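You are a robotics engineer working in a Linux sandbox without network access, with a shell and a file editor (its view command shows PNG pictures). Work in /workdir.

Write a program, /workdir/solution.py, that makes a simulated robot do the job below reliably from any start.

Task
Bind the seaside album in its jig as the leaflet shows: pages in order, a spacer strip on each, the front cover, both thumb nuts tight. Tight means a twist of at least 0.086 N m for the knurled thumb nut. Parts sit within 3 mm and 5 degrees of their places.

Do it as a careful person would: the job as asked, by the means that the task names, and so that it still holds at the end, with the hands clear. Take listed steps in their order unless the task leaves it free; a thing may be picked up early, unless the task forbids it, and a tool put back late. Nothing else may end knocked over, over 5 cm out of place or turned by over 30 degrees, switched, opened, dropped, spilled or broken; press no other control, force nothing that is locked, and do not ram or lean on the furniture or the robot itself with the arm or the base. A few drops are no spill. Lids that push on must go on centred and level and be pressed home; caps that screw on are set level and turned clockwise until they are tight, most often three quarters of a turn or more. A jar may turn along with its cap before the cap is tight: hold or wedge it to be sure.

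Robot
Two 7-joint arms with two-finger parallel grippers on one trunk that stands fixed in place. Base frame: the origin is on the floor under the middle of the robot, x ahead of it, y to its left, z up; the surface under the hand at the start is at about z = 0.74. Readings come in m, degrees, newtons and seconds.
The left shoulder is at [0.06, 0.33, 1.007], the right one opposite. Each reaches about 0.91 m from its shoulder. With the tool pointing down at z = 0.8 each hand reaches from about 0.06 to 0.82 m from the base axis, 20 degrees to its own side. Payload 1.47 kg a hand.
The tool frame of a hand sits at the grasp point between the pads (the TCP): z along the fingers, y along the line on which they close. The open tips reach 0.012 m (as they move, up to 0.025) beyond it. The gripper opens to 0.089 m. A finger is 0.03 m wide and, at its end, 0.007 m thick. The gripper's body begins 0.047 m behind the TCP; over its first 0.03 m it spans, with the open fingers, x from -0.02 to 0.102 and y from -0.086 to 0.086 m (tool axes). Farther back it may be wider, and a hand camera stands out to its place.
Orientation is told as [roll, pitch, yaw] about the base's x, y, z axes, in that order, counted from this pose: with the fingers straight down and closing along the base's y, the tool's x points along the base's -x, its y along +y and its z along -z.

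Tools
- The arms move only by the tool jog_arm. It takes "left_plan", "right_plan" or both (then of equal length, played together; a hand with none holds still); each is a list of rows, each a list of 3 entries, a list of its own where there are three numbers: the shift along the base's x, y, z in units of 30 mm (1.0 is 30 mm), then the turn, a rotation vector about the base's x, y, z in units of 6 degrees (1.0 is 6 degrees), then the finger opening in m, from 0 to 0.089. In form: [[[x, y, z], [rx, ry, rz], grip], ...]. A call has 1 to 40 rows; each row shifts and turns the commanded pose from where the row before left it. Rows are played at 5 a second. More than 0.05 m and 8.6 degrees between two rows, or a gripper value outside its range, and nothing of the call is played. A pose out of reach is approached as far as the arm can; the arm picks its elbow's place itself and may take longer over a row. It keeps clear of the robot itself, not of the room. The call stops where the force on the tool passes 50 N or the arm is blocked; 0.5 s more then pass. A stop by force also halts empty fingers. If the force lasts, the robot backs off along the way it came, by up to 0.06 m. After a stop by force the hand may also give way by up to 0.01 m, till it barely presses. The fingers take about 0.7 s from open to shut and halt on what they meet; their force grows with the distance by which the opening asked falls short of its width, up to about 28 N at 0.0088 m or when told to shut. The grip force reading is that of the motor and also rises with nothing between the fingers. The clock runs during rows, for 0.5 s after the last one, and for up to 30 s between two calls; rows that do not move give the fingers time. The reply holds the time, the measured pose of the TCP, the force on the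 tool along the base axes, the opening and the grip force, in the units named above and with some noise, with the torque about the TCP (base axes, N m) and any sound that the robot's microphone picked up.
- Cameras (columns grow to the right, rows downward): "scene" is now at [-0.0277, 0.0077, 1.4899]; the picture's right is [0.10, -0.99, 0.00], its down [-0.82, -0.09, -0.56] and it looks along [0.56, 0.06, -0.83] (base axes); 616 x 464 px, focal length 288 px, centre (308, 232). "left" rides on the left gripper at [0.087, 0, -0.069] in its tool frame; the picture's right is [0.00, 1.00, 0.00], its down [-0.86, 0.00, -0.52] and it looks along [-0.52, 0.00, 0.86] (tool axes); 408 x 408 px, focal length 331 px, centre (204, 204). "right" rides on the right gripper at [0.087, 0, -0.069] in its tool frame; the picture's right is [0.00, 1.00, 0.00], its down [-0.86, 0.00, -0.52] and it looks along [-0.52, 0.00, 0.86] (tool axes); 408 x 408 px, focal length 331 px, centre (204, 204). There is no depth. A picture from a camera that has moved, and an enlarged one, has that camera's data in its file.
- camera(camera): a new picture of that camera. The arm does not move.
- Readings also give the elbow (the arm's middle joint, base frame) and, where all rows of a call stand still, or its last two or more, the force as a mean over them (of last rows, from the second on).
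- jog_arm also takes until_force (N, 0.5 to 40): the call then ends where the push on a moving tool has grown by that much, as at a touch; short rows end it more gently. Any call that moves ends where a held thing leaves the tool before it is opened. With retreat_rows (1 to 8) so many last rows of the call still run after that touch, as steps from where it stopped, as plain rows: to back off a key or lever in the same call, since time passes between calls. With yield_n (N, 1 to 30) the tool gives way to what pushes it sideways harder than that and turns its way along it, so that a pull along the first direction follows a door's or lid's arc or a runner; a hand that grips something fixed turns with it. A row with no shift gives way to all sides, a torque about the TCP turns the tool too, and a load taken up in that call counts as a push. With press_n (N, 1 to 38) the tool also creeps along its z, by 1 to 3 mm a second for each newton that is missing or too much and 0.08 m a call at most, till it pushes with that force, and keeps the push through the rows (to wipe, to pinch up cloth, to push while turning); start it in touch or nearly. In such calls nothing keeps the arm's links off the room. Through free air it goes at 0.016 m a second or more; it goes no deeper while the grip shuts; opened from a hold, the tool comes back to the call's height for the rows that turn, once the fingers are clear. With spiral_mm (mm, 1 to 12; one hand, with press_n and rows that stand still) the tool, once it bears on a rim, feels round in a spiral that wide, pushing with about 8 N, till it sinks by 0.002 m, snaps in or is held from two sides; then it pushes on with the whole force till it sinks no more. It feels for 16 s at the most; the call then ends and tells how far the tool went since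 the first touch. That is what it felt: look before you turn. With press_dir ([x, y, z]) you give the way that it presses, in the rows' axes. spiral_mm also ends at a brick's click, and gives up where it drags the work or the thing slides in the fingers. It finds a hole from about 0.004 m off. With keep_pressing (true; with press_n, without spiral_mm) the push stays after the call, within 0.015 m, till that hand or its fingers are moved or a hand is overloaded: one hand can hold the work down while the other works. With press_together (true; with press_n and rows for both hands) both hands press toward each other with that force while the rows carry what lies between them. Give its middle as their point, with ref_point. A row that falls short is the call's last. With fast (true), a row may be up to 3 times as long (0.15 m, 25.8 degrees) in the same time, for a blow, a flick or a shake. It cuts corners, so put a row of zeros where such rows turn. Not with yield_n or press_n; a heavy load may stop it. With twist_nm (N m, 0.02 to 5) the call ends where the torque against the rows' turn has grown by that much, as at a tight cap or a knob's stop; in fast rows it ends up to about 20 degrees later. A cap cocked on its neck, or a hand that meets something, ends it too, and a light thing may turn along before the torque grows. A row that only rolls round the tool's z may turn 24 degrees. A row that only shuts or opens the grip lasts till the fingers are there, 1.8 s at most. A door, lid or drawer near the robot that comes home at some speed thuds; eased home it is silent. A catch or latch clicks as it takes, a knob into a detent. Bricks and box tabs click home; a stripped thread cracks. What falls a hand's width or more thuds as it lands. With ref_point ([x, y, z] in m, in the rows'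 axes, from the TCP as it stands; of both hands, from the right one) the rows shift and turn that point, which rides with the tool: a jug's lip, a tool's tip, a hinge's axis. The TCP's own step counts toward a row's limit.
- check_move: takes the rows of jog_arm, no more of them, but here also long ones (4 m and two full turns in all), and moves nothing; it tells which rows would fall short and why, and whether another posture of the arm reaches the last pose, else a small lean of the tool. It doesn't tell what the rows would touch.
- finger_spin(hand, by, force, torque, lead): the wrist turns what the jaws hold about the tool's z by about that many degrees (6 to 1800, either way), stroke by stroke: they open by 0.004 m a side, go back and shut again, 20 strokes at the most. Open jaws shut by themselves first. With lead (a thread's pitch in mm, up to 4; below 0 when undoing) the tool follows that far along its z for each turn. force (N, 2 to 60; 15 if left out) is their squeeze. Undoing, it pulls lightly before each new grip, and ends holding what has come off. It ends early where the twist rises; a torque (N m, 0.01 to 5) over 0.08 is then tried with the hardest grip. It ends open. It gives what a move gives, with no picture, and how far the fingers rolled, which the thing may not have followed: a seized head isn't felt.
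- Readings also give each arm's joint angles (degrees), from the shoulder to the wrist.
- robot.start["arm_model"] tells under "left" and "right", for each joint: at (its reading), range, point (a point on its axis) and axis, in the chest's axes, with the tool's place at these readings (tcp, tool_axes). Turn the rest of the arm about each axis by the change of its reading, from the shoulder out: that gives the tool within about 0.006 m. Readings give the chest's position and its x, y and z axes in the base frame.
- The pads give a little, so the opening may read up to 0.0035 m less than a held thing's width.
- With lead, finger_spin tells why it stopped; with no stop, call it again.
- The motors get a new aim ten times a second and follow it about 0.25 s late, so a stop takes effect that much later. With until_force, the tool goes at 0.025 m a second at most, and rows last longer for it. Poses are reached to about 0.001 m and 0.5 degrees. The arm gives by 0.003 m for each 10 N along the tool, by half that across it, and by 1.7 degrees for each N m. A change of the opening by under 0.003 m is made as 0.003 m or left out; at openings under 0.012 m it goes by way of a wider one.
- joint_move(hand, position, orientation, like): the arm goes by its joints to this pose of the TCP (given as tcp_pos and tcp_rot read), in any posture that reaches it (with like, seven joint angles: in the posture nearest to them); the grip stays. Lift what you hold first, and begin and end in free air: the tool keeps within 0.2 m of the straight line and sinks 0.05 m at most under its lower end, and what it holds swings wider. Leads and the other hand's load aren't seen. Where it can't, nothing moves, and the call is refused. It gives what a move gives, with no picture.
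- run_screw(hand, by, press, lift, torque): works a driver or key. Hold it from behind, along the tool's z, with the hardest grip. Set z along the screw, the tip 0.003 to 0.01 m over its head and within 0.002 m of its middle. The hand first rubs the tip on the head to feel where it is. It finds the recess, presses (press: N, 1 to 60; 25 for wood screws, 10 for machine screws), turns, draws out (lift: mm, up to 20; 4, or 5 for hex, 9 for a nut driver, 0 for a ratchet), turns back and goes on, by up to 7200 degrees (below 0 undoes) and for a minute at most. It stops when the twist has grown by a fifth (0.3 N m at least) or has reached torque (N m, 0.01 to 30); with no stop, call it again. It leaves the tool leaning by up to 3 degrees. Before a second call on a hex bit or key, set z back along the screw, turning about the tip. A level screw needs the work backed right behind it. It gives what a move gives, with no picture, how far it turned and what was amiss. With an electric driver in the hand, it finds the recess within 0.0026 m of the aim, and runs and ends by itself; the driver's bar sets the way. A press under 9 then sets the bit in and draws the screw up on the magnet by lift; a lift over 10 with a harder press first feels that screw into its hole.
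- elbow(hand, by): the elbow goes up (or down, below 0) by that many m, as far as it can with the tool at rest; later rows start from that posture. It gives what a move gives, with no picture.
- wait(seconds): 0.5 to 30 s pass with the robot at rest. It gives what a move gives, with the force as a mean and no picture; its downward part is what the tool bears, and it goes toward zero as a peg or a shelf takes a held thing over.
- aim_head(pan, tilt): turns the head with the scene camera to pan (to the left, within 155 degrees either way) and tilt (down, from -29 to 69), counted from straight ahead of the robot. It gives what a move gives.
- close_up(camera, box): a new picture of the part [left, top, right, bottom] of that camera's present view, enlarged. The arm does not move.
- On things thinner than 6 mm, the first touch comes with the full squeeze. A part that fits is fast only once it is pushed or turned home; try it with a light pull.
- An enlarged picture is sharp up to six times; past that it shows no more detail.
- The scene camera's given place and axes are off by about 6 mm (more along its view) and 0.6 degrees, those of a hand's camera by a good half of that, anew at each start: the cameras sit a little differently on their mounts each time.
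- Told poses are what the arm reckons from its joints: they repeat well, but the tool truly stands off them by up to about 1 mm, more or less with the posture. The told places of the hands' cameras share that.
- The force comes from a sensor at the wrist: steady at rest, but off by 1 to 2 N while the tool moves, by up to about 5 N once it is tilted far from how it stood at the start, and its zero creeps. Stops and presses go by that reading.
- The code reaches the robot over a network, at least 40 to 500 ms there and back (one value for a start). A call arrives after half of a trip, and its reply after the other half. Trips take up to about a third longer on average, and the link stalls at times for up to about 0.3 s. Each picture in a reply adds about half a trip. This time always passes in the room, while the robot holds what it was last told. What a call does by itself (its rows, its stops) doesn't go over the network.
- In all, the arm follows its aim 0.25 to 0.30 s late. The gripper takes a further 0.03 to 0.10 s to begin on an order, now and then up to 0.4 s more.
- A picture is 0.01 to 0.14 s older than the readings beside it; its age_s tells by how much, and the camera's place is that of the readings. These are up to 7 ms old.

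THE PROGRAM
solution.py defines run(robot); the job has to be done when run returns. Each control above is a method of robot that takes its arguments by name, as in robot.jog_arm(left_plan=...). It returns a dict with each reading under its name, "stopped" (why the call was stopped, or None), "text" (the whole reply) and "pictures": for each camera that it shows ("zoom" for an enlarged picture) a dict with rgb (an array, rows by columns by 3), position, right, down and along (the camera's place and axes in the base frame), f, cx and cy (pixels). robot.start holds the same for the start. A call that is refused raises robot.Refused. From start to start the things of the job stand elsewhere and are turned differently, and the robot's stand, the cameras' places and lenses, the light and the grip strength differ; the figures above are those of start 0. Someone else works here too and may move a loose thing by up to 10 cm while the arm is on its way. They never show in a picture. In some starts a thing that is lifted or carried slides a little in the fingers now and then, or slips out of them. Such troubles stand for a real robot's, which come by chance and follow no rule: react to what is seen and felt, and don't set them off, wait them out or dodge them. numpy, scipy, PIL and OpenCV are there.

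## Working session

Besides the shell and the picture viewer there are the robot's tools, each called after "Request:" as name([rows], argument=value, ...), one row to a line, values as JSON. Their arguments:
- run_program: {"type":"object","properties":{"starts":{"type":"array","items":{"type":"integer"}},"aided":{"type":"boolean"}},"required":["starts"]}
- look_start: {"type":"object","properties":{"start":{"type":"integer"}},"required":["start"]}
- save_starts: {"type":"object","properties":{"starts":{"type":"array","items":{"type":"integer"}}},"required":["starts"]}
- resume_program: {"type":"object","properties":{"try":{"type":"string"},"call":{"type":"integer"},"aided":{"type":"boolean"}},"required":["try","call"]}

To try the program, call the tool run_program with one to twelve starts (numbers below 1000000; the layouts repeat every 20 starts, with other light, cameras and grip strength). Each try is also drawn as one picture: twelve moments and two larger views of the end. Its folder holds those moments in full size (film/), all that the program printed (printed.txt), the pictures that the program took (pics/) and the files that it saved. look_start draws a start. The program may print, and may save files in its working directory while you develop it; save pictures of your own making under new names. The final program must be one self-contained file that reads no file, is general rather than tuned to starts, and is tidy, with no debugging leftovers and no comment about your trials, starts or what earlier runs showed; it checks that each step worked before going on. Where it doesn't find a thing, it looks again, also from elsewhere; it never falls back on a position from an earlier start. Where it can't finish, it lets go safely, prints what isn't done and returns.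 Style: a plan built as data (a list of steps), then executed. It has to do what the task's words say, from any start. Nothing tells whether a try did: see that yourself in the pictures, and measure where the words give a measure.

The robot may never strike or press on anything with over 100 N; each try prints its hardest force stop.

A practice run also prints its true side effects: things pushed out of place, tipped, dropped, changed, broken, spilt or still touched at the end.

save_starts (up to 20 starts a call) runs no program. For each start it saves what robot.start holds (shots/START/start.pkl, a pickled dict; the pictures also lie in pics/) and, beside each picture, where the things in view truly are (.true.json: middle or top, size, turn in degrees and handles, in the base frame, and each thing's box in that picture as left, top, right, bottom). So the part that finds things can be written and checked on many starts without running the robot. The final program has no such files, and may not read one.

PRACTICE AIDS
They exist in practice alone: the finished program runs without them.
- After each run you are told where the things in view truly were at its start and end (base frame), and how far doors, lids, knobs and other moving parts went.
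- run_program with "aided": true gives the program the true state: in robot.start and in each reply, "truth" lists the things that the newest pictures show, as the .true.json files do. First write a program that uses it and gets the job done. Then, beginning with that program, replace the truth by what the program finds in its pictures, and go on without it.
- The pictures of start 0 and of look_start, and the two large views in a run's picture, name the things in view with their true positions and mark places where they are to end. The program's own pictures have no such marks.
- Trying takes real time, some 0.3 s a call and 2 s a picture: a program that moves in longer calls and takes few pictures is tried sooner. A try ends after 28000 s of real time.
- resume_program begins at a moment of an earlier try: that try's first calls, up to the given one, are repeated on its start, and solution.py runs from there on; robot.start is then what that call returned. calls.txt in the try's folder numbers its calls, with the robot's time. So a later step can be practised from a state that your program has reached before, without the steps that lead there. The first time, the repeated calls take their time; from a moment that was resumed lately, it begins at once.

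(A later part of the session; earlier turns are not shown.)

```bash
cd /workdir/dev; ls; cat build.sh; wc -l p*.py; cat p0_head.py p1_geom.py
```

```text
build.sh
cal.pkl
coll.py
devhook.py
e1.py
e2.py
e3.py
e4.py
e5.py
e6.py
e7.py
kin.py
lg.sh
lib0.py
mock.py
ov.py
p0_head.py
p1_geom.py
p2_arm.py
p3_pic.py
p4_find.py
p5_job.py
scan.py
scan2.py
scan3.py
t1.py
t2.py
t3.py
util.py
v1.py
v2.py
v3.py
v4.py
v5.py
v6.py
v7.py
#!/bin/bash
cd /workdir/dev
cat p0_head.py p1_geom.py p2_arm.py p3_pic.py p4_find.py p5_job.py "$@" > ../solution.py
python -m py_compile ../solution.py && rm -rf ../__pycache__
   44 p0_head.py
  184 p1_geom.py
  210 p2_arm.py
   84 p3_pic.py
  143 p4_find.py
  343 p5_job.py
 1008 total
"""Bind the seaside album: pages in the leaflet's order, a spacer on each, the cover, two nuts.

The right hand takes the cards from the rack by their faces and threads them on the posts while
the left hand's camera watches. The left hand adds the spacer strips and the nuts.
Lengths are in metres and angles in degrees, except joint values (radians).
"""
from dataclasses import dataclass
from itertools import combinations

import cv2
import numpy as np
from scipy import ndimage
from scipy.optimize import least_squares, linear_sum_assignment
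from scipy.spatial.transform import Rotation

# ---------------------------------------------------------------------------------------------
# The kit. The jig's frame lies in the middle of the back cover's face, with y toward the spine.
# A card's or a strip's frame lies on its face, between its holes.

BENCH_Z = 0.74
JIG_HEIGHT = 0.038
MAT = -0.029
POST_HEIGHT, POST_OFFSET, SPACING = 0.032, 0.066, 0.07
PAIR = np.array([[-SPACING / 2, 0, 0], [SPACING / 2, 0, 0]])
TIP_RADIUS, HOLE_RADIUS = 0.0016, 0.0032
SLOT_LENGTH, SLOT_WIDTH, SLOT_TOP = 0.124, 0.017, -0.008
STRIP_WIDTH, STRIP_THICKNESS, STRIP_TOP = 0.02, 0.003, -0.014
NUT_WIDTH, NUT_HEIGHT, NUT_TOP_RADIUS = 0.018, 0.013, 0.0078


@dataclass(frozen=True)
class Card:
    name: str
    hue: float
    length: float = 0.152
    width: float = 0.114
    thickness: float = 0.002


PAGES = [Card("compass page", 18), Card("whale page", 50), Card("seahorse page", 178),
         Card("octopus page", 258)]
COVER = Card("front cover", 228, length=0.158, width=0.12, thickness=0.003)
LAYER = PAGES[0].thickness + STRIP_THICKNESS

# ---------------------------------------------------------------------------------------------
# Poses

UP = np.array([0.0, 0.0, 1.0])
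TOOL_DOWN = np.diag([-1.0, 1.0, -1.0])


class Trouble(Exception):
    """A step cannot be done."""


def rot(axis, degrees):
    return Rotation.from_euler(axis, degrees, degrees=True).as_matrix()


def pose(position=(0, 0, 0), axes=np.eye(3)):
    matrix = np.eye(4)
    matrix[:3, :3], matrix[:3, 3] = axes, position
    return matrix


def apply(frame, points):
    return np.asarray(points, float) @ frame[:3, :3].T + frame[:3, 3]


def shifted(frame, by):
    return pose(frame[:3, 3] + by, frame[:3, :3])


def hand_down(position, yaw):
    return pose(position, rot("z", yaw) @ TOOL_DOWN)


def difference(start, goal):
    """The shift and the rotation vector (degrees) that lead from one pose to another."""
    turn = Rotation.from_matrix(goal[:3, :3] @ start[:3, :3].T)
    return goal[:3, 3] - start[:3, 3], turn.as_rotvec(degrees=True)


def heading(vector):
    return np.degrees(np.arctan2(vector[1], vector[0]))


def length(vector):
    return float(np.linalg.norm(vector))


# ---------------------------------------------------------------------------------------------
# The arms' kinematics and bulk. The robot keeps clear of itself but not of the room, so the
# postures are chosen here.

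LINK_OFFSETS = np.array([[0, 0, 0], [0, 0, 0], [0, -0.293, 0], [0.0525, 0, 0],
                         [0.0775, -0.3425, 0], [0, 0, 0], [0.076, 0.097, 0]])
LINK_TWISTS = [rot("x", angle) for angle in (0, -90, 90, 90, 90, 90, -90)]
FLANGE_TO_TCP = 0.15
JOINT_LOW = np.radians([-175, -116, -175, -1, -175, -95, -175])
JOINT_HIGH = np.radians([175, 118, 175, 183, 175, 178, 175])

# Balls that cover the arm: link, centre in that link's frame, radius.
BALLS = np.array([
    (0, 0, 0, -0.22, 0.055), (0, 0, 0, -0.15, 0.05), (1, 0, 0, -0.08, 0.048), (1, 0, 0, 0, 0.05),
    (2, 0, 0, 0.085, 0.048), (2, 0, -0.06, 0.085, 0.046), (2, 0, -0.12, 0.08, 0.046),
    (2, 0, -0.115, 0, 0.05), (2, 0, -0.18, 0, 0.047),
    (3, 0, 0, -0.06, 0.045), (3, 0.015, 0, 0, 0.047), (3, 0.0525, 0, 0, 0.047),
    (4, 0, 0, 0.07, 0.045), (4, 0.06, -0.07, 0.055, 0.045), (4, 0.0775, -0.085, 0, 0.048),
    (4, 0.0775, -0.15, 0, 0.043),
    (5, 0, 0, -0.14, 0.04), (5, 0, 0.04, -0.08, 0.036), (5, 0, 0.058, -0.04, 0.036),
    (5, 0, 0.058, 0, 0.036),
    (6, 0, 0, 0.02, 0.046), (6, 0.04, 0, 0.005, 0.043), (6, 0.076, -0.003, 0, 0.043),
    (6, 0.076, 0.06, 0, 0.041),
    (7, 0, 0, 0.02, 0.042), (7, 0, 0.022, 0.065, 0.036), (7, 0, -0.022, 0.065, 0.036),
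    (7, -0.05, 0, 0.05, 0.024), (7, 0.06, 0, 0.05, 0.016), (7, 0.087, 0, 0.078, 0.025),
    (7, 0, 0.055, 0.095, 0.028), (7, 0, -0.055, 0.095, 0.028), (7, 0, 0.02, 0.15, 0.03),
    (7, 0, -0.02, 0.15, 0.03)])
BALL_LINK, BALL_CENTRE, BALL_RADIUS = BALLS[:, 0].astype(int), BALLS[:, 1:4], BALLS[:, 4]
BALL_PAIRS = np.nonzero((BALL_LINK[None] - BALL_LINK[:, None] >= 3) & (BALL_LINK[None] >= 5))


def link_frames(shoulder, postures):
    """Origins and axes of the base and the seven links, for rows of joint values."""
    count = len(postures)
    origins, axes = [np.tile(shoulder, (count, 1))], [np.tile(np.eye(3), (count, 1, 1))]
    for offset, twist, angle in zip(LINK_OFFSETS, LINK_TWISTS, postures.T):
        origins.append(origins[-1] + axes[-1] @ offset)
        axes.append(axes[-1] @ twist @ Rotation.from_rotvec(np.outer(angle, UP)).as_matrix())
    return np.stack(origins, 1), np.stack(axes, 1)


def tool_poses(shoulder, postures):
    origins, axes = link_frames(shoulder, postures)
    return [pose(o + a[:, 2] * FLANGE_TO_TCP, a) for o, a in zip(origins[:, 7], axes[:, 7])]


def ball_centres(shoulder, postures):
    origins, axes = link_frames(shoulder, postures)
    return origins[:, BALL_LINK] + np.einsum("nkij,kj->nki", axes[:, BALL_LINK], BALL_CENTRE)


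def postures_for(shoulder, goal):
    """All postures that put the tool at a pose, for a range of values of the last joint."""
    upper, fore = LINK_OFFSETS[3] + [0, 0, 0.293], LINK_OFFSETS[4]
    flange = goal[:3, 3] - goal[:3, 2] * FLANGE_TO_TCP - shoulder
    found = []
    for q7 in np.radians(np.arange(-170, 171, 4)):
        link6 = goal[:3, :3] @ rot("z", -np.degrees(q7)) @ LINK_TWISTS[6].T
        wrist = flange - link6 @ LINK_OFFSETS[6]
        bend = (upper @ upper + fore @ fore - wrist @ wrist) / (2 * length(upper) * length(fore))
        if abs(bend) > 1:
            continue
        q4 = np.arccos(bend) - np.arctan2(upper[0], upper[2]) - np.arctan2(fore[0], -fore[1])
        elbow = LINK_TWISTS[3] @ rot("z", np.degrees(q4))
        reach, forearm = (upper + elbow @ fore) / length(wrist), -elbow[:, 1]
        plane = np.column_stack([reach, np.cross([0, 1, 0], reach), [0, 1, 0]])
        ahead = wrist / length(wrist)
        side = np.cross(ahead, [0.1, 0.2, 1])
        side /= length(side)
        third = np.cross(ahead, side)
        # The arm's plane swings about the shoulder-wrist line till joints 5 and 6 are square.
        swing = (forearm @ plane[:, 1]) * np.array([side @ link6[:, 2], third @ link6[:, 2]])
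        needed = -(forearm @ reach) * (ahead @ link6[:, 2])
        if length(swing) <= abs(needed):
            continue
        for sign in (1, -1):
            angle = np.arctan2(swing[1], swing[0]) + sign * np.arccos(needed / length(swing))
            across = side * np.cos(angle) + third * np.sin(angle)
            link3 = np.column_stack([ahead, across, np.cross(ahead, across)]) @ plane.T
            rest = (link3 @ elbow @ LINK_TWISTS[4]).T @ link6
            q5, q6 = np.arctan2(rest[0, 2], -rest[1, 2]), np.arctan2(rest[2, 0], rest[2, 1])
            for lean in (1, -1):
                q1 = np.arctan2(lean * link3[1, 2], lean * link3[0, 2])
                q2 = lean * np.arccos(np.clip(link3[2, 2], -1, 1))
                q3 = np.arctan2(lean * link3[2, 1], -lean * link3[2, 0])
                found.append([q1, q2, q3, q4, q5, q6, q7])
    found = np.reshape(found, (-1, 7))
    return found[np.all((found > JOINT_LOW) & (found < JOINT_HIGH), axis=1)]


def follow(shoulder, postures, poses):
    """The postures (start, step, joint) that straight moves through these poses lead to."""
    track, here = [postures], tool_poses(shoulder, postures[:1])[0]
    for goal in poses:
        shift, turn = difference(here, goal)
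        steps = int(max(length(shift) / 0.02, length(turn) / 6)) + 1
        for part in np.arange(1, steps + 1) / steps:
            aim = Rotation.from_rotvec(turn * part, degrees=True).as_matrix() @ here[:3, :3]
            for _ in range(2):
                origins, axes = link_frames(shoulder, postures)
                tcp, spin = origins[:, 7] + axes[:, 7, :, 2] * FLANGE_TO_TCP, axes[:, 1:, :, 2]
                rates = np.concatenate([np.cross(spin, tcp[:, None] - origins[:, 1:]), spin], 2)
                askew = Rotation.from_matrix(aim @ axes[:, 7].transpose(0, 2, 1)).as_rotvec()
                error = np.hstack([here[:3, 3] + shift * part - tcp, askew])[..., None]
                normal = rates.transpose(0, 2, 1) @ rates + 1e-5 * np.eye(6)
                postures = postures + (rates @ np.linalg.solve(normal, error))[..., 0]
            track.append(postures)
        here = goal
    return np.stack(track, 1)


class Room:
    """What the arms must keep clear of: bench, side wall, head and boxes round the things."""

    HEAD = [(np.eye(4), (-0.12, -0.03, 0), (-0.06, 0.03, 1.6)),
            (np.eye(4), (-0.13, -0.08, 1.4), (0.03, 0.08, 1.6))]

    def __init__(self):
        self.wall_y = -np.inf
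        self.boxes = []

    def gaps(self, centres, at_work):
        """Gap of each ball. A hand at work may come close to the bench and to the parts."""
        def to_boxes(boxes):
            gap = np.full(centres.shape[:2], np.inf)
            for frame, low, high in boxes:
                local = apply(np.linalg.inv(frame), centres)
                outside = np.maximum(np.maximum(low - local, local - high), 0)
                gap = np.minimum(gap, np.linalg.norm(outside, axis=2))
            return gap

        near = np.minimum(centres[..., 2] - BENCH_Z, to_boxes(self.boxes))
        near[:, (BALL_LINK < 2) | (at_work & (BALL_LINK == 7))] = np.inf
        far = np.minimum(centres[..., 1] - self.wall_y, to_boxes(self.HEAD))
        return np.minimum(near, far) - BALL_RADIUS
```

```bash
cd /workdir/dev; cat p2_arm.py p3_pic.py
```

```text
# ---------------------------------------------------------------------------------------------
# Moving an arm

FULLY_OPEN = 0.088


def fingertip(opening):
    """How far the fingers reach beyond the tool's point; they swing forward as they shut."""
    return 0.012 + 0.055 * (np.sqrt(1 - (opening / 0.11 - 0.1487) ** 2) - 0.7644)


class Arm:
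    def __init__(self, robot, side, readings, room):
        self.robot, self.side, self.readings, self.room = robot, side, readings, room
        self.other = None
        self.opening = min(self.width, FULLY_OPEN)
        shoulder = robot.start["arm_model"][side]["point"][0]
        self.shoulder = np.add(shoulder, robot.start["chest position"])
        mirror = -1 if side == "left" else 1
        self.joint_signs = np.array([mirror, 1, mirror, -1, mirror, 1, mirror])
        self.joint_zeros = np.array([0, 0, 0, 180, 0, 0, 0])
        self.mount = np.linalg.inv(self.pose) @ Picture(robot.start["pictures"][side]).frame
        self.correction = np.eye(4)
        self.aim = self.pose
        self.random = np.random.default_rng(0)

    @property
    def pose(self):
        angles = self.readings[self.side + "_tcp_rot"]
        return pose(self.readings[self.side + "_tcp_pos"], rot("xyz", angles) @ TOOL_DOWN)

    @property
    def posture(self):
        told = np.array(self.readings[self.side + "_joint angles"])
        return np.radians(self.joint_zeros + self.joint_signs * told)

    @property
    def width(self):
        return self.readings[self.side + "_gripper_width"]

    @property
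    def force(self):
        return np.array(self.readings[self.side + "_wrist_force"])

    @property
    def torque(self):
        return np.array(self.readings[self.side + "_ft_torque"])

    def call(self, control, **arguments):
        reply = getattr(self.robot, control)(**arguments)
        self.readings.update(reply)
        if control != "wait":
            self.aim = self.pose
        return reply

    # Straight moves

    def rows(self, poses, step):
        rows, here = [], self.aim
        for goal in poses:
            shift, turn = difference(here, goal)
            count = int(max(length(shift) / step, length(turn) / min(8, 400 * step))) + 1
            rows += [[list(shift / count / 0.03), list(turn / count / 6), self.opening]] * count
            here = goal
        return rows

    def play(self, poses, step, rest, **guards):
        """Plays straight moves and then rows at rest; tells why they were stopped, or None."""
        goal = poses[-1] if poses else self.aim
        rows = self.rows(poses, step) + [[[0, 0, 0], [0, 0, 0], self.opening]] * rest
        for first in range(0, len(rows), 40):
            reply = self.call("jog_arm", **{self.side + "_plan": rows[first:first + 40]}, **guards)
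            if reply["stopped"]:
                return reply["stopped"]
        # Very small turns are not played at once, so the turn asked for is kept as the aim.
        if length(difference(self.pose, goal)[1]) < 2:
            self.aim = pose(self.pose[:3, 3], goal[:3, :3])
        return None

    def move(self, *poses, step=0.03):
        stopped = self.play(poses, step, 1)
        if stopped:
            raise Trouble(f"the {self.side} arm was stopped: {stopped}")

    def feel(self, goal, force, step=0.001):
        """Moves slowly toward a pose; True if a touch of that force ended the move."""
        return bool(self.play([goal], step, 1, until_force=force))

    def grip(self, opening, **guards):
        self.opening = opening
        self.play([], 0, 2, **guards)
        return self.width

    # Moves by the joints

    def margins(self, postures, at_work=False):
        """For each posture, the least gap to the room, to the robot and to the joints' ends."""
        centres = ball_centres(self.shoulder, postures)
        first, second = BALL_PAIRS
        own = np.linalg.norm(centres[:, first] - centres[:, second], axis=2)
        own -= BALL_RADIUS[first] + BALL_RADIUS[second]
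        theirs = ball_centres(self.other.shoulder, self.other.posture[None])[0]
        square = (centres ** 2).sum(2)[..., None] + (theirs ** 2).sum(1) - 2 * centres @ theirs.T
        other = (np.sqrt(abs(square)) - BALL_RADIUS).min(2) - BALL_RADIUS
        ends = 0.4 * np.minimum(postures - JOINT_LOW, JOINT_HIGH - postures)
        return np.hstack([self.room.gaps(centres, at_work), own, other, ends]).min(1)

    def track_margins(self, postures, poses):
        """The least margin along straight moves through the poses, from each posture."""
        track = follow(self.shoulder, postures, poses)
        margins = np.array([self.margins(one, at_work=True).min() for one in track])
        jerk = abs(np.diff(track, axis=1)).max(axis=(1, 2), initial=0)
        return np.minimum(margins, 0.2 * (np.radians(30) - jerk))

    def best_postures(self, goal, onward):
        """Postures at a pose from which the onward poses can be followed, the best first."""
        postures = postures_for(self.shoulder, goal)
        if len(postures):
            postures = postures[self.margins(postures, at_work=True) > 0.005]
        if not len(postures):
            return postures
        margins = self.track_margins(postures, onward)
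        elbow_height = link_frames(self.shoulder, postures)[0][:, 4, 2]
        upright = np.maximum(np.radians(10) - abs(postures[:, 1]), 0)
        way = np.linalg.norm(postures - self.posture, axis=1)
        merit = np.minimum(margins, 0.05) + 0.03 * elbow_height - 0.002 * way - 0.05 * upright
        order = np.argsort(-merit)
        return postures[order[margins[order] > 0.005]]

    def is_free(self, start, end, least):
        """Whether the straight line in joint space keeps the margin, or no less than its ends."""
        parts = np.linspace(0, 1, int(abs(end - start).max() / 0.04) + 2)
        margins = self.margins(start + np.outer(parts, end - start))
        return margins.min() >= min(least, margins[0] - 0.001, margins[-1] - 0.001)

    def route(self, start, end):
        """Postures to pass on a free way from start to end, or None."""
        for least in (0.04, 0.02, 0.008):
            if self.is_free(start, end, least):
                return [end]
            for count in (1, 2):
                parts = np.arange(1, count + 1)[:, None] / (count + 1)
                for spread in np.linspace(0.15, 1.0, 150):
                    way = start + parts * (end - start) + self.random.normal(0, spread, (count, 7))
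                    legs = zip([start, *way], [*way, end])
                    if (self.margins(way).min() > least and abs(way[:, 1]).min() > 0.17
                            and all(self.is_free(a, b, least) for a, b in legs)):
                        return [*way, end]
        return None

    def swing(self, end):
        """Goes by the joints to a posture, in legs on which the tool keeps near a straight line."""
        start = self.posture
        poses = tool_poses(self.shoulder, np.linspace(start, end, 13))
        points = np.array([one[:3, 3] for one in poses])
        bow = np.linalg.norm(points - np.linspace(points[0], points[-1], 13), axis=1).max()
        sag = min(points[0, 2], points[-1, 2]) - points[:, 2].min()
        if bow > 0.16 or sag > 0.04:
            self.swing((start + end) / 2)
            return self.swing(end)
        angles = Rotation.from_matrix(poses[-1][:3, :3] @ TOOL_DOWN).as_euler("xyz", degrees=True)
        like = (np.degrees(end) - self.joint_zeros) * self.joint_signs
        reply = self.call("joint_move", hand=self.side, position=list(points[-1]),
                          orientation=list(angles), like=list(like))
        if reply["stopped"]:
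            raise Trouble(f"the {self.side} arm was stopped: {reply['stopped']}")

    def reach(self, goal, onward=()):
        """Goes through free air to a pose, in a posture that suits the straight moves to come."""
        for attempt in range(4):
            way = None
            for end in self.best_postures(goal, onward)[3 * attempt::3][:5]:
                way = self.route(self.posture, end)
                if way:
                    break
            if not way:
                break
            try:
                for posture in way:
                    self.swing(posture)
            except self.robot.Refused:
                continue
            if self.track_margins(self.posture[None], onward)[0] > 0.003:
                return
        raise Trouble(f"the {self.side} arm finds no free way to {goal[:3, 3].round(3)}")

    def glide(self, *poses, onward=()):
        """Straight moves where the present posture allows them, else a move by the joints."""
        if self.track_margins(self.posture[None], [*poses, *onward])[0] > 0.015:
            self.move(*poses)
        else:
            self.reach(poses[-1], onward)

    # The hand's camera

    def viewing(self, eye, yaw, lean=0):
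        """The tool pose that puts the camera at a place, looking down or leaning forward."""
        axes = rot("z", yaw + 90) @ rot("x", 180 + lean)
        return pose(eye, axes) @ np.linalg.inv(self.mount)

    def look(self, at=None, margin=0.01):
        """A picture from the hand's camera; with points, an enlarged one of them."""
        if at is None:
            data = self.robot.camera(camera=self.side)["pictures"][self.side]
        else:
            whole = Picture(self.robot.start["pictures"][self.side])
            whole.frame = self.pose @ self.mount @ self.correction
            reply = self.robot.close_up(camera=self.side, box=whole.box_round(at, margin))
            data = reply["pictures"]["zoom"]
        return Picture(data, self.correction)

# ---------------------------------------------------------------------------------------------
# Pictures


EDGE = 4.0


class Picture:
    def __init__(self, data, correction=np.eye(4)):
        self.rgb = np.asarray(data["rgb"], np.float32)
        self.size = np.array(self.rgb.shape[1::-1])
        self.focal, self.centre = data["f"], np.array([data["cx"], data["cy"]])
        axes = np.column_stack([data["right"], data["down"], data["along"]])
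        self.frame = pose(data["position"], Rotation.from_matrix(axes).as_matrix()) @ correction

    @property
    def eye(self):
        return self.frame[:3, 3]

    def project(self, points):
        local = apply(np.linalg.inv(self.frame), points)
        return self.centre + self.focal * local[..., :2] / np.maximum(local[..., 2:], 1e-3)

    def shows(self, points):
        pixels = self.project(points)
        return np.all((pixels > 1) & (pixels < self.size - 1), axis=-1)

    def sample(self, points):
        """The colours at a two-dimensional array of points."""
        pixels = (self.project(points) - 0.5).astype(np.float32)
        return cv2.remap(self.rgb, pixels, None, cv2.INTER_CUBIC,
                         borderMode=cv2.BORDER_REPLICATE).clip(0, 255)

    def box_round(self, points, margin):
        """The box, of the picture's own shape, that shows these points with a margin."""
        points = np.atleast_2d(points)
        pixels = self.project(points)
        pad = self.focal * margin / length(points.mean(0) - self.eye)
        part = np.clip(((np.ptp(pixels, axis=0) + 2 * pad) / self.size).max(), 1 / 6, 0.95)
        span = self.size * part
        corner = np.clip((pixels.min(0) + pixels.max(0) - span) / 2, 0, self.size - span)
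        return [int(value) for value in (*corner, *(corner.astype(int) + span))]


class Patch:
    """A rectangle round the origin of a plane, as a picture shows it, on a square grid."""

    def __init__(self, picture, plane, half, pitch):
        x, y = np.mgrid[-half[0]:half[0]:pitch, -half[1]:half[1]:pitch]
        self.pitch = pitch
        self.local = np.dstack([x, y, np.zeros_like(x)])
        self.points = apply(plane, self.local)
        self.seen = picture.shows(self.points)
        self.rgb = picture.sample(self.points)

    def blur(self, values, sigma):
        return cv2.GaussianBlur(np.float32(values), (0, 0), sigma / self.pitch)

    def rings(self, radius):
        """For each point, how well colour edges run round it at this radius (1 at best)."""
        smooth = self.blur(self.rgb, 0.8 * self.pitch)
        along, across = np.gradient(smooth, axis=(0, 1))
        xx, yy, xy = (along * along).sum(2), (across * across).sum(2), (along * across).sum(2)
        norm = xx + yy + EDGE ** 2
        reach = int(radius / self.pitch) + 4
        x, y = np.mgrid[-reach:reach + 1, -reach:reach + 1]
        ring = np.exp(-0.5 * (np.hypot(x, y) - radius / self.pitch) ** 2)
        ring, angle = ring / ring.sum(), 2 * np.arctan2(y, x)
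        return self.seen * (cv2.filter2D((xx - yy) / norm, -1, ring * np.cos(angle))
                            + cv2.filter2D(2 * xy / norm, -1, ring * np.sin(angle)))

    def peaks(self, score, apart, least):
        """The places and heights of the peaks of a score, the highest first."""
        tops = score == ndimage.maximum_filter(score, int(apart / self.pitch) | 1)
        rows, columns = np.nonzero((tops & (score > least))[1:-1, 1:-1])
        rows, columns = rows + 1, columns + 1
        heights, places = score[rows, columns], self.points[rows, columns]
        for down, right in ((1, 0), (0, 1)):
            before, after = score[rows - down, columns - right], score[rows + down, columns + right]
            part = (after - before) / (4 * heights - 2 * before - 2 * after + 1e-9)
            places = places + np.outer(part, self.points[down, right] - self.points[0, 0])
        order = np.argsort(-heights)[:60]
        return places[order], heights[order]
```

```bash
cd /workdir/dev; cat p4_find.py
```

```text
def shares(rgb):
    """The shares of red, green and blue in each colour."""
    return np.moveaxis(rgb / (rgb.sum(-1, keepdims=True) + 20), -1, 0)


def hue_and_saturation(rgb):
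    hsv = cv2.cvtColor(np.float32(rgb).reshape(-1, 1, 3), cv2.COLOR_RGB2HSV).reshape(np.shape(rgb))
    return hsv[..., 0], hsv[..., 1]


def hue_gap(first, second):
    return abs((first - second + 180) % 360 - 180)


def find_back_cover(picture):
    """The jig's frame, roughly: a blue rectangle with green mat before it. None if unseen."""
    patch = Patch(picture, pose((0.55, 0, BENCH_Z + JIG_HEIGHT)), (0.4, 0.5), 0.002)
    red, green, blue = shares(patch.rgb)
    is_blue = patch.seen & (blue - np.maximum(red, green) > 0.07)
    is_mat = (green - red > 0.04) & ~is_blue
    cover = ndimage.uniform_filter(np.float32(is_blue), (60, 79))
    before = np.roll(ndimage.uniform_filter(np.float32(is_mat), (30, 120)), 62, axis=0)
    score = cover * before
    if score.max() < 0.35:
        return None
    labels = ndimage.label(ndimage.binary_opening(is_blue, iterations=2))[0]
    peak = patch.local.reshape(-1, 3)[score.argmax()]
    near = np.linalg.norm(patch.local - peak, axis=2) < 0.11
    label = np.bincount(labels[near & (labels > 0)]).argmax()
    middle, sides, angle = cv2.minAreaRect(np.float32(patch.points[near & (labels == label), :2]))
    if abs(min(sides) - COVER.width) > 0.02 or abs(max(sides) - COVER.length) > 0.02:
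        return None
    return pose((*middle, BENCH_Z + JIG_HEIGHT), rot("z", (angle + 45) % 90 - 45))


def find_bench_end(picture, jig):
    """How far to the right the bench's wood is seen to go; the wall stands no nearer."""
    patch = Patch(picture, pose(jig[:3, 3] + (0.08, -0.7, -JIG_HEIGHT)), (0.25, 0.35), 0.004)
    red, _, blue = shares(patch.rgb)
    warmth = patch.blur(red - blue, 0.003)
    beside_mat = np.percentile(warmth[:, -20:], 85)
    is_wood = (patch.seen & (warmth > 0.75 * beside_mat)).mean(0) > 0.1
    end = np.nonzero(~ndimage.binary_dilation(is_wood, iterations=2))[0].max(initial=0)
    return patch.points[0, end, 1] + 0.02


LEAFLET = pose((0.26, 0, 0.095), rot("y", -54))


def find_page_order(picture, jig):
    """The pages in the order in which the leaflet's drawings show their colours, or None."""
    patch = Patch(picture, jig @ LEAFLET, (0.2, 0.3), 0.001)
    paper = np.median(patch.rgb[100:-100, 150:-150], axis=(0, 1))
    hue, saturation = hue_and_saturation(patch.blur(patch.rgb / paper, 0.0007))
    labels, _ = ndimage.label(patch.seen & (saturation > 0.17))
    drawings = np.bincount(labels.ravel()) * patch.pitch ** 2 < 0.006
    drawings[np.r_[0, labels[0], labels[-1], labels[:, 0], labels[:, -1]]] = False
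    places = {}
    for page in PAGES:
        match = drawings[labels] * saturation * np.exp(-(hue_gap(hue, page.hue) / 12) ** 2)
        found, _ = patch.peaks(patch.blur(match, 0.015), 0.05, 0.02)
        if not len(found):
            return None
        up, left, _ = apply(np.linalg.inv(jig @ LEAFLET), found[0])
        places[page] = -5 * up - left
    if np.diff(sorted(places.values())).min() < 0.09:
        return None
    return sorted(PAGES, key=places.get)


def find_circles(picture, plane, half, radius, least):
    """The centres and scores of circles that lie in a rectangle of a plane, the clearest first."""
    pixel = length(plane[:3, 3] - picture.eye) / picture.focal
    patch = Patch(picture, plane, np.add(half, radius), min(radius / 8, 0.8 * pixel))
    return patch.peaks(patch.rings(radius), radius, least)


def find_pairs(picture, plane, half, radius, slack, least=0.6):
    """Pairs of circles that are as far apart as the posts, the clearest first."""
    centres, scores = find_circles(picture, plane, half, radius, least)
    pairs = [[a, b] for a, b in combinations(range(len(centres)), 2)
             if abs(length(centres[a] - centres[b]) - SPACING) < slack]
    pairs.sort(key=lambda pair: -scores[pair].sum())
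    return [centres[pair][np.argsort(centres[pair] @ plane[:3, 0])] for pair in pairs]


def at_true_range(picture, pair):
    """A pair of circles, moved along the lines of sight till its spacing is right."""
    return picture.eye + (pair - picture.eye) * SPACING / length(pair[1] - pair[0])


def pair_frame(pair, normal=UP):
    along = (pair[1] - pair[0]) / length(pair[1] - pair[0])
    return pose(pair.mean(0), np.column_stack([along, np.cross(normal, along), normal]))


def find_nuts(picture, plane, half):
    """The middles of the brass tops of the nuts that stand with their tops in this plane."""
    centres, _ = find_circles(picture, plane, half, NUT_TOP_RADIUS, 0.65)
    disc = np.random.default_rng(0).uniform(-0.005, 0.005, (1, 40, 3)) * (1, 1, 0)
    return [centre for centre in centres
            if np.median(np.subtract(*picture.sample(centre + disc)[0].T[::2])) > 0]


def find_slots(picture, jig, count):
    """The frames of the rack's evenly spaced slots, from the near ends of their wooden bars."""
    plane = jig @ pose((-SLOT_LENGTH / 2, -0.24, SLOT_TOP))
    patch = Patch(picture, plane, (0.025, 0.14), 0.0004)
    red, green, _ = shares(patch.rgb)
    wood = patch.blur(np.clip((red - green + 0.05) / 0.05, 0, 1), 0.0005)
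    end = np.gradient(wood[:, 125:-50].mean(1)).argmax()
    rise = np.gradient(wood[end + 3:end + 15].mean(0))
    across, eye = patch.local[0, :, 1], apply(np.linalg.inv(plane), picture.eye)
    # From aside, a bar's foot shows beside its top.
    foot = eye[1] + (across - eye[1]) * eye[2] / (eye[2] + SLOT_TOP - MAT)
    fit = (np.interp(np.minimum(across, foot) - SLOT_WIDTH / 2, across, rise)
           - np.interp(np.maximum(across, foot) + SLOT_WIDTH / 2, across, rise))
    rows = [first - gap * np.arange(count)
            for first in across[across > 0.05] for gap in np.arange(0.035, 0.055, 0.0001)]
    fits = np.interp(rows, across, fit)
    best = fits.sum(1).argmax()
    print("slots", fits[best], apply(plane, [(patch.local[end, 0, 0] + 0.062, y, 0) for y in rows[best]])[:, :2].T.ravel())
    if fits[best].min() < 0.1:
        return None
    middle = patch.local[end, 0, 0] + SLOT_LENGTH / 2
    return [plane @ pose((middle, y, MAT - SLOT_TOP)) for y in rows[best]]


def find_cards(picture, slots):
    """The slot of each card, by the colours of the cards' margins. None if one doesn't match."""
    cards = [*PAGES, COVER]
    x, z = np.mgrid[-0.052:-0.045:0.001, 0.122:0.138:0.001]
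    band = np.dstack([x, np.zeros_like(x), z])
    colours = [np.median(picture.sample(apply(slot, band)), axis=(0, 1)) for slot in slots]
    hues, saturations = hue_and_saturation(colours)
    gaps = hue_gap(hues, np.array([[card.hue] for card in cards]))
    _, chosen = linear_sum_assignment(gaps ** 2)
    print("cards", hues, saturations, chosen)
    if gaps[range(len(cards)), chosen].max() > 45:
        return None
    return {card: slots[index] for card, index in zip(cards, chosen)}
```

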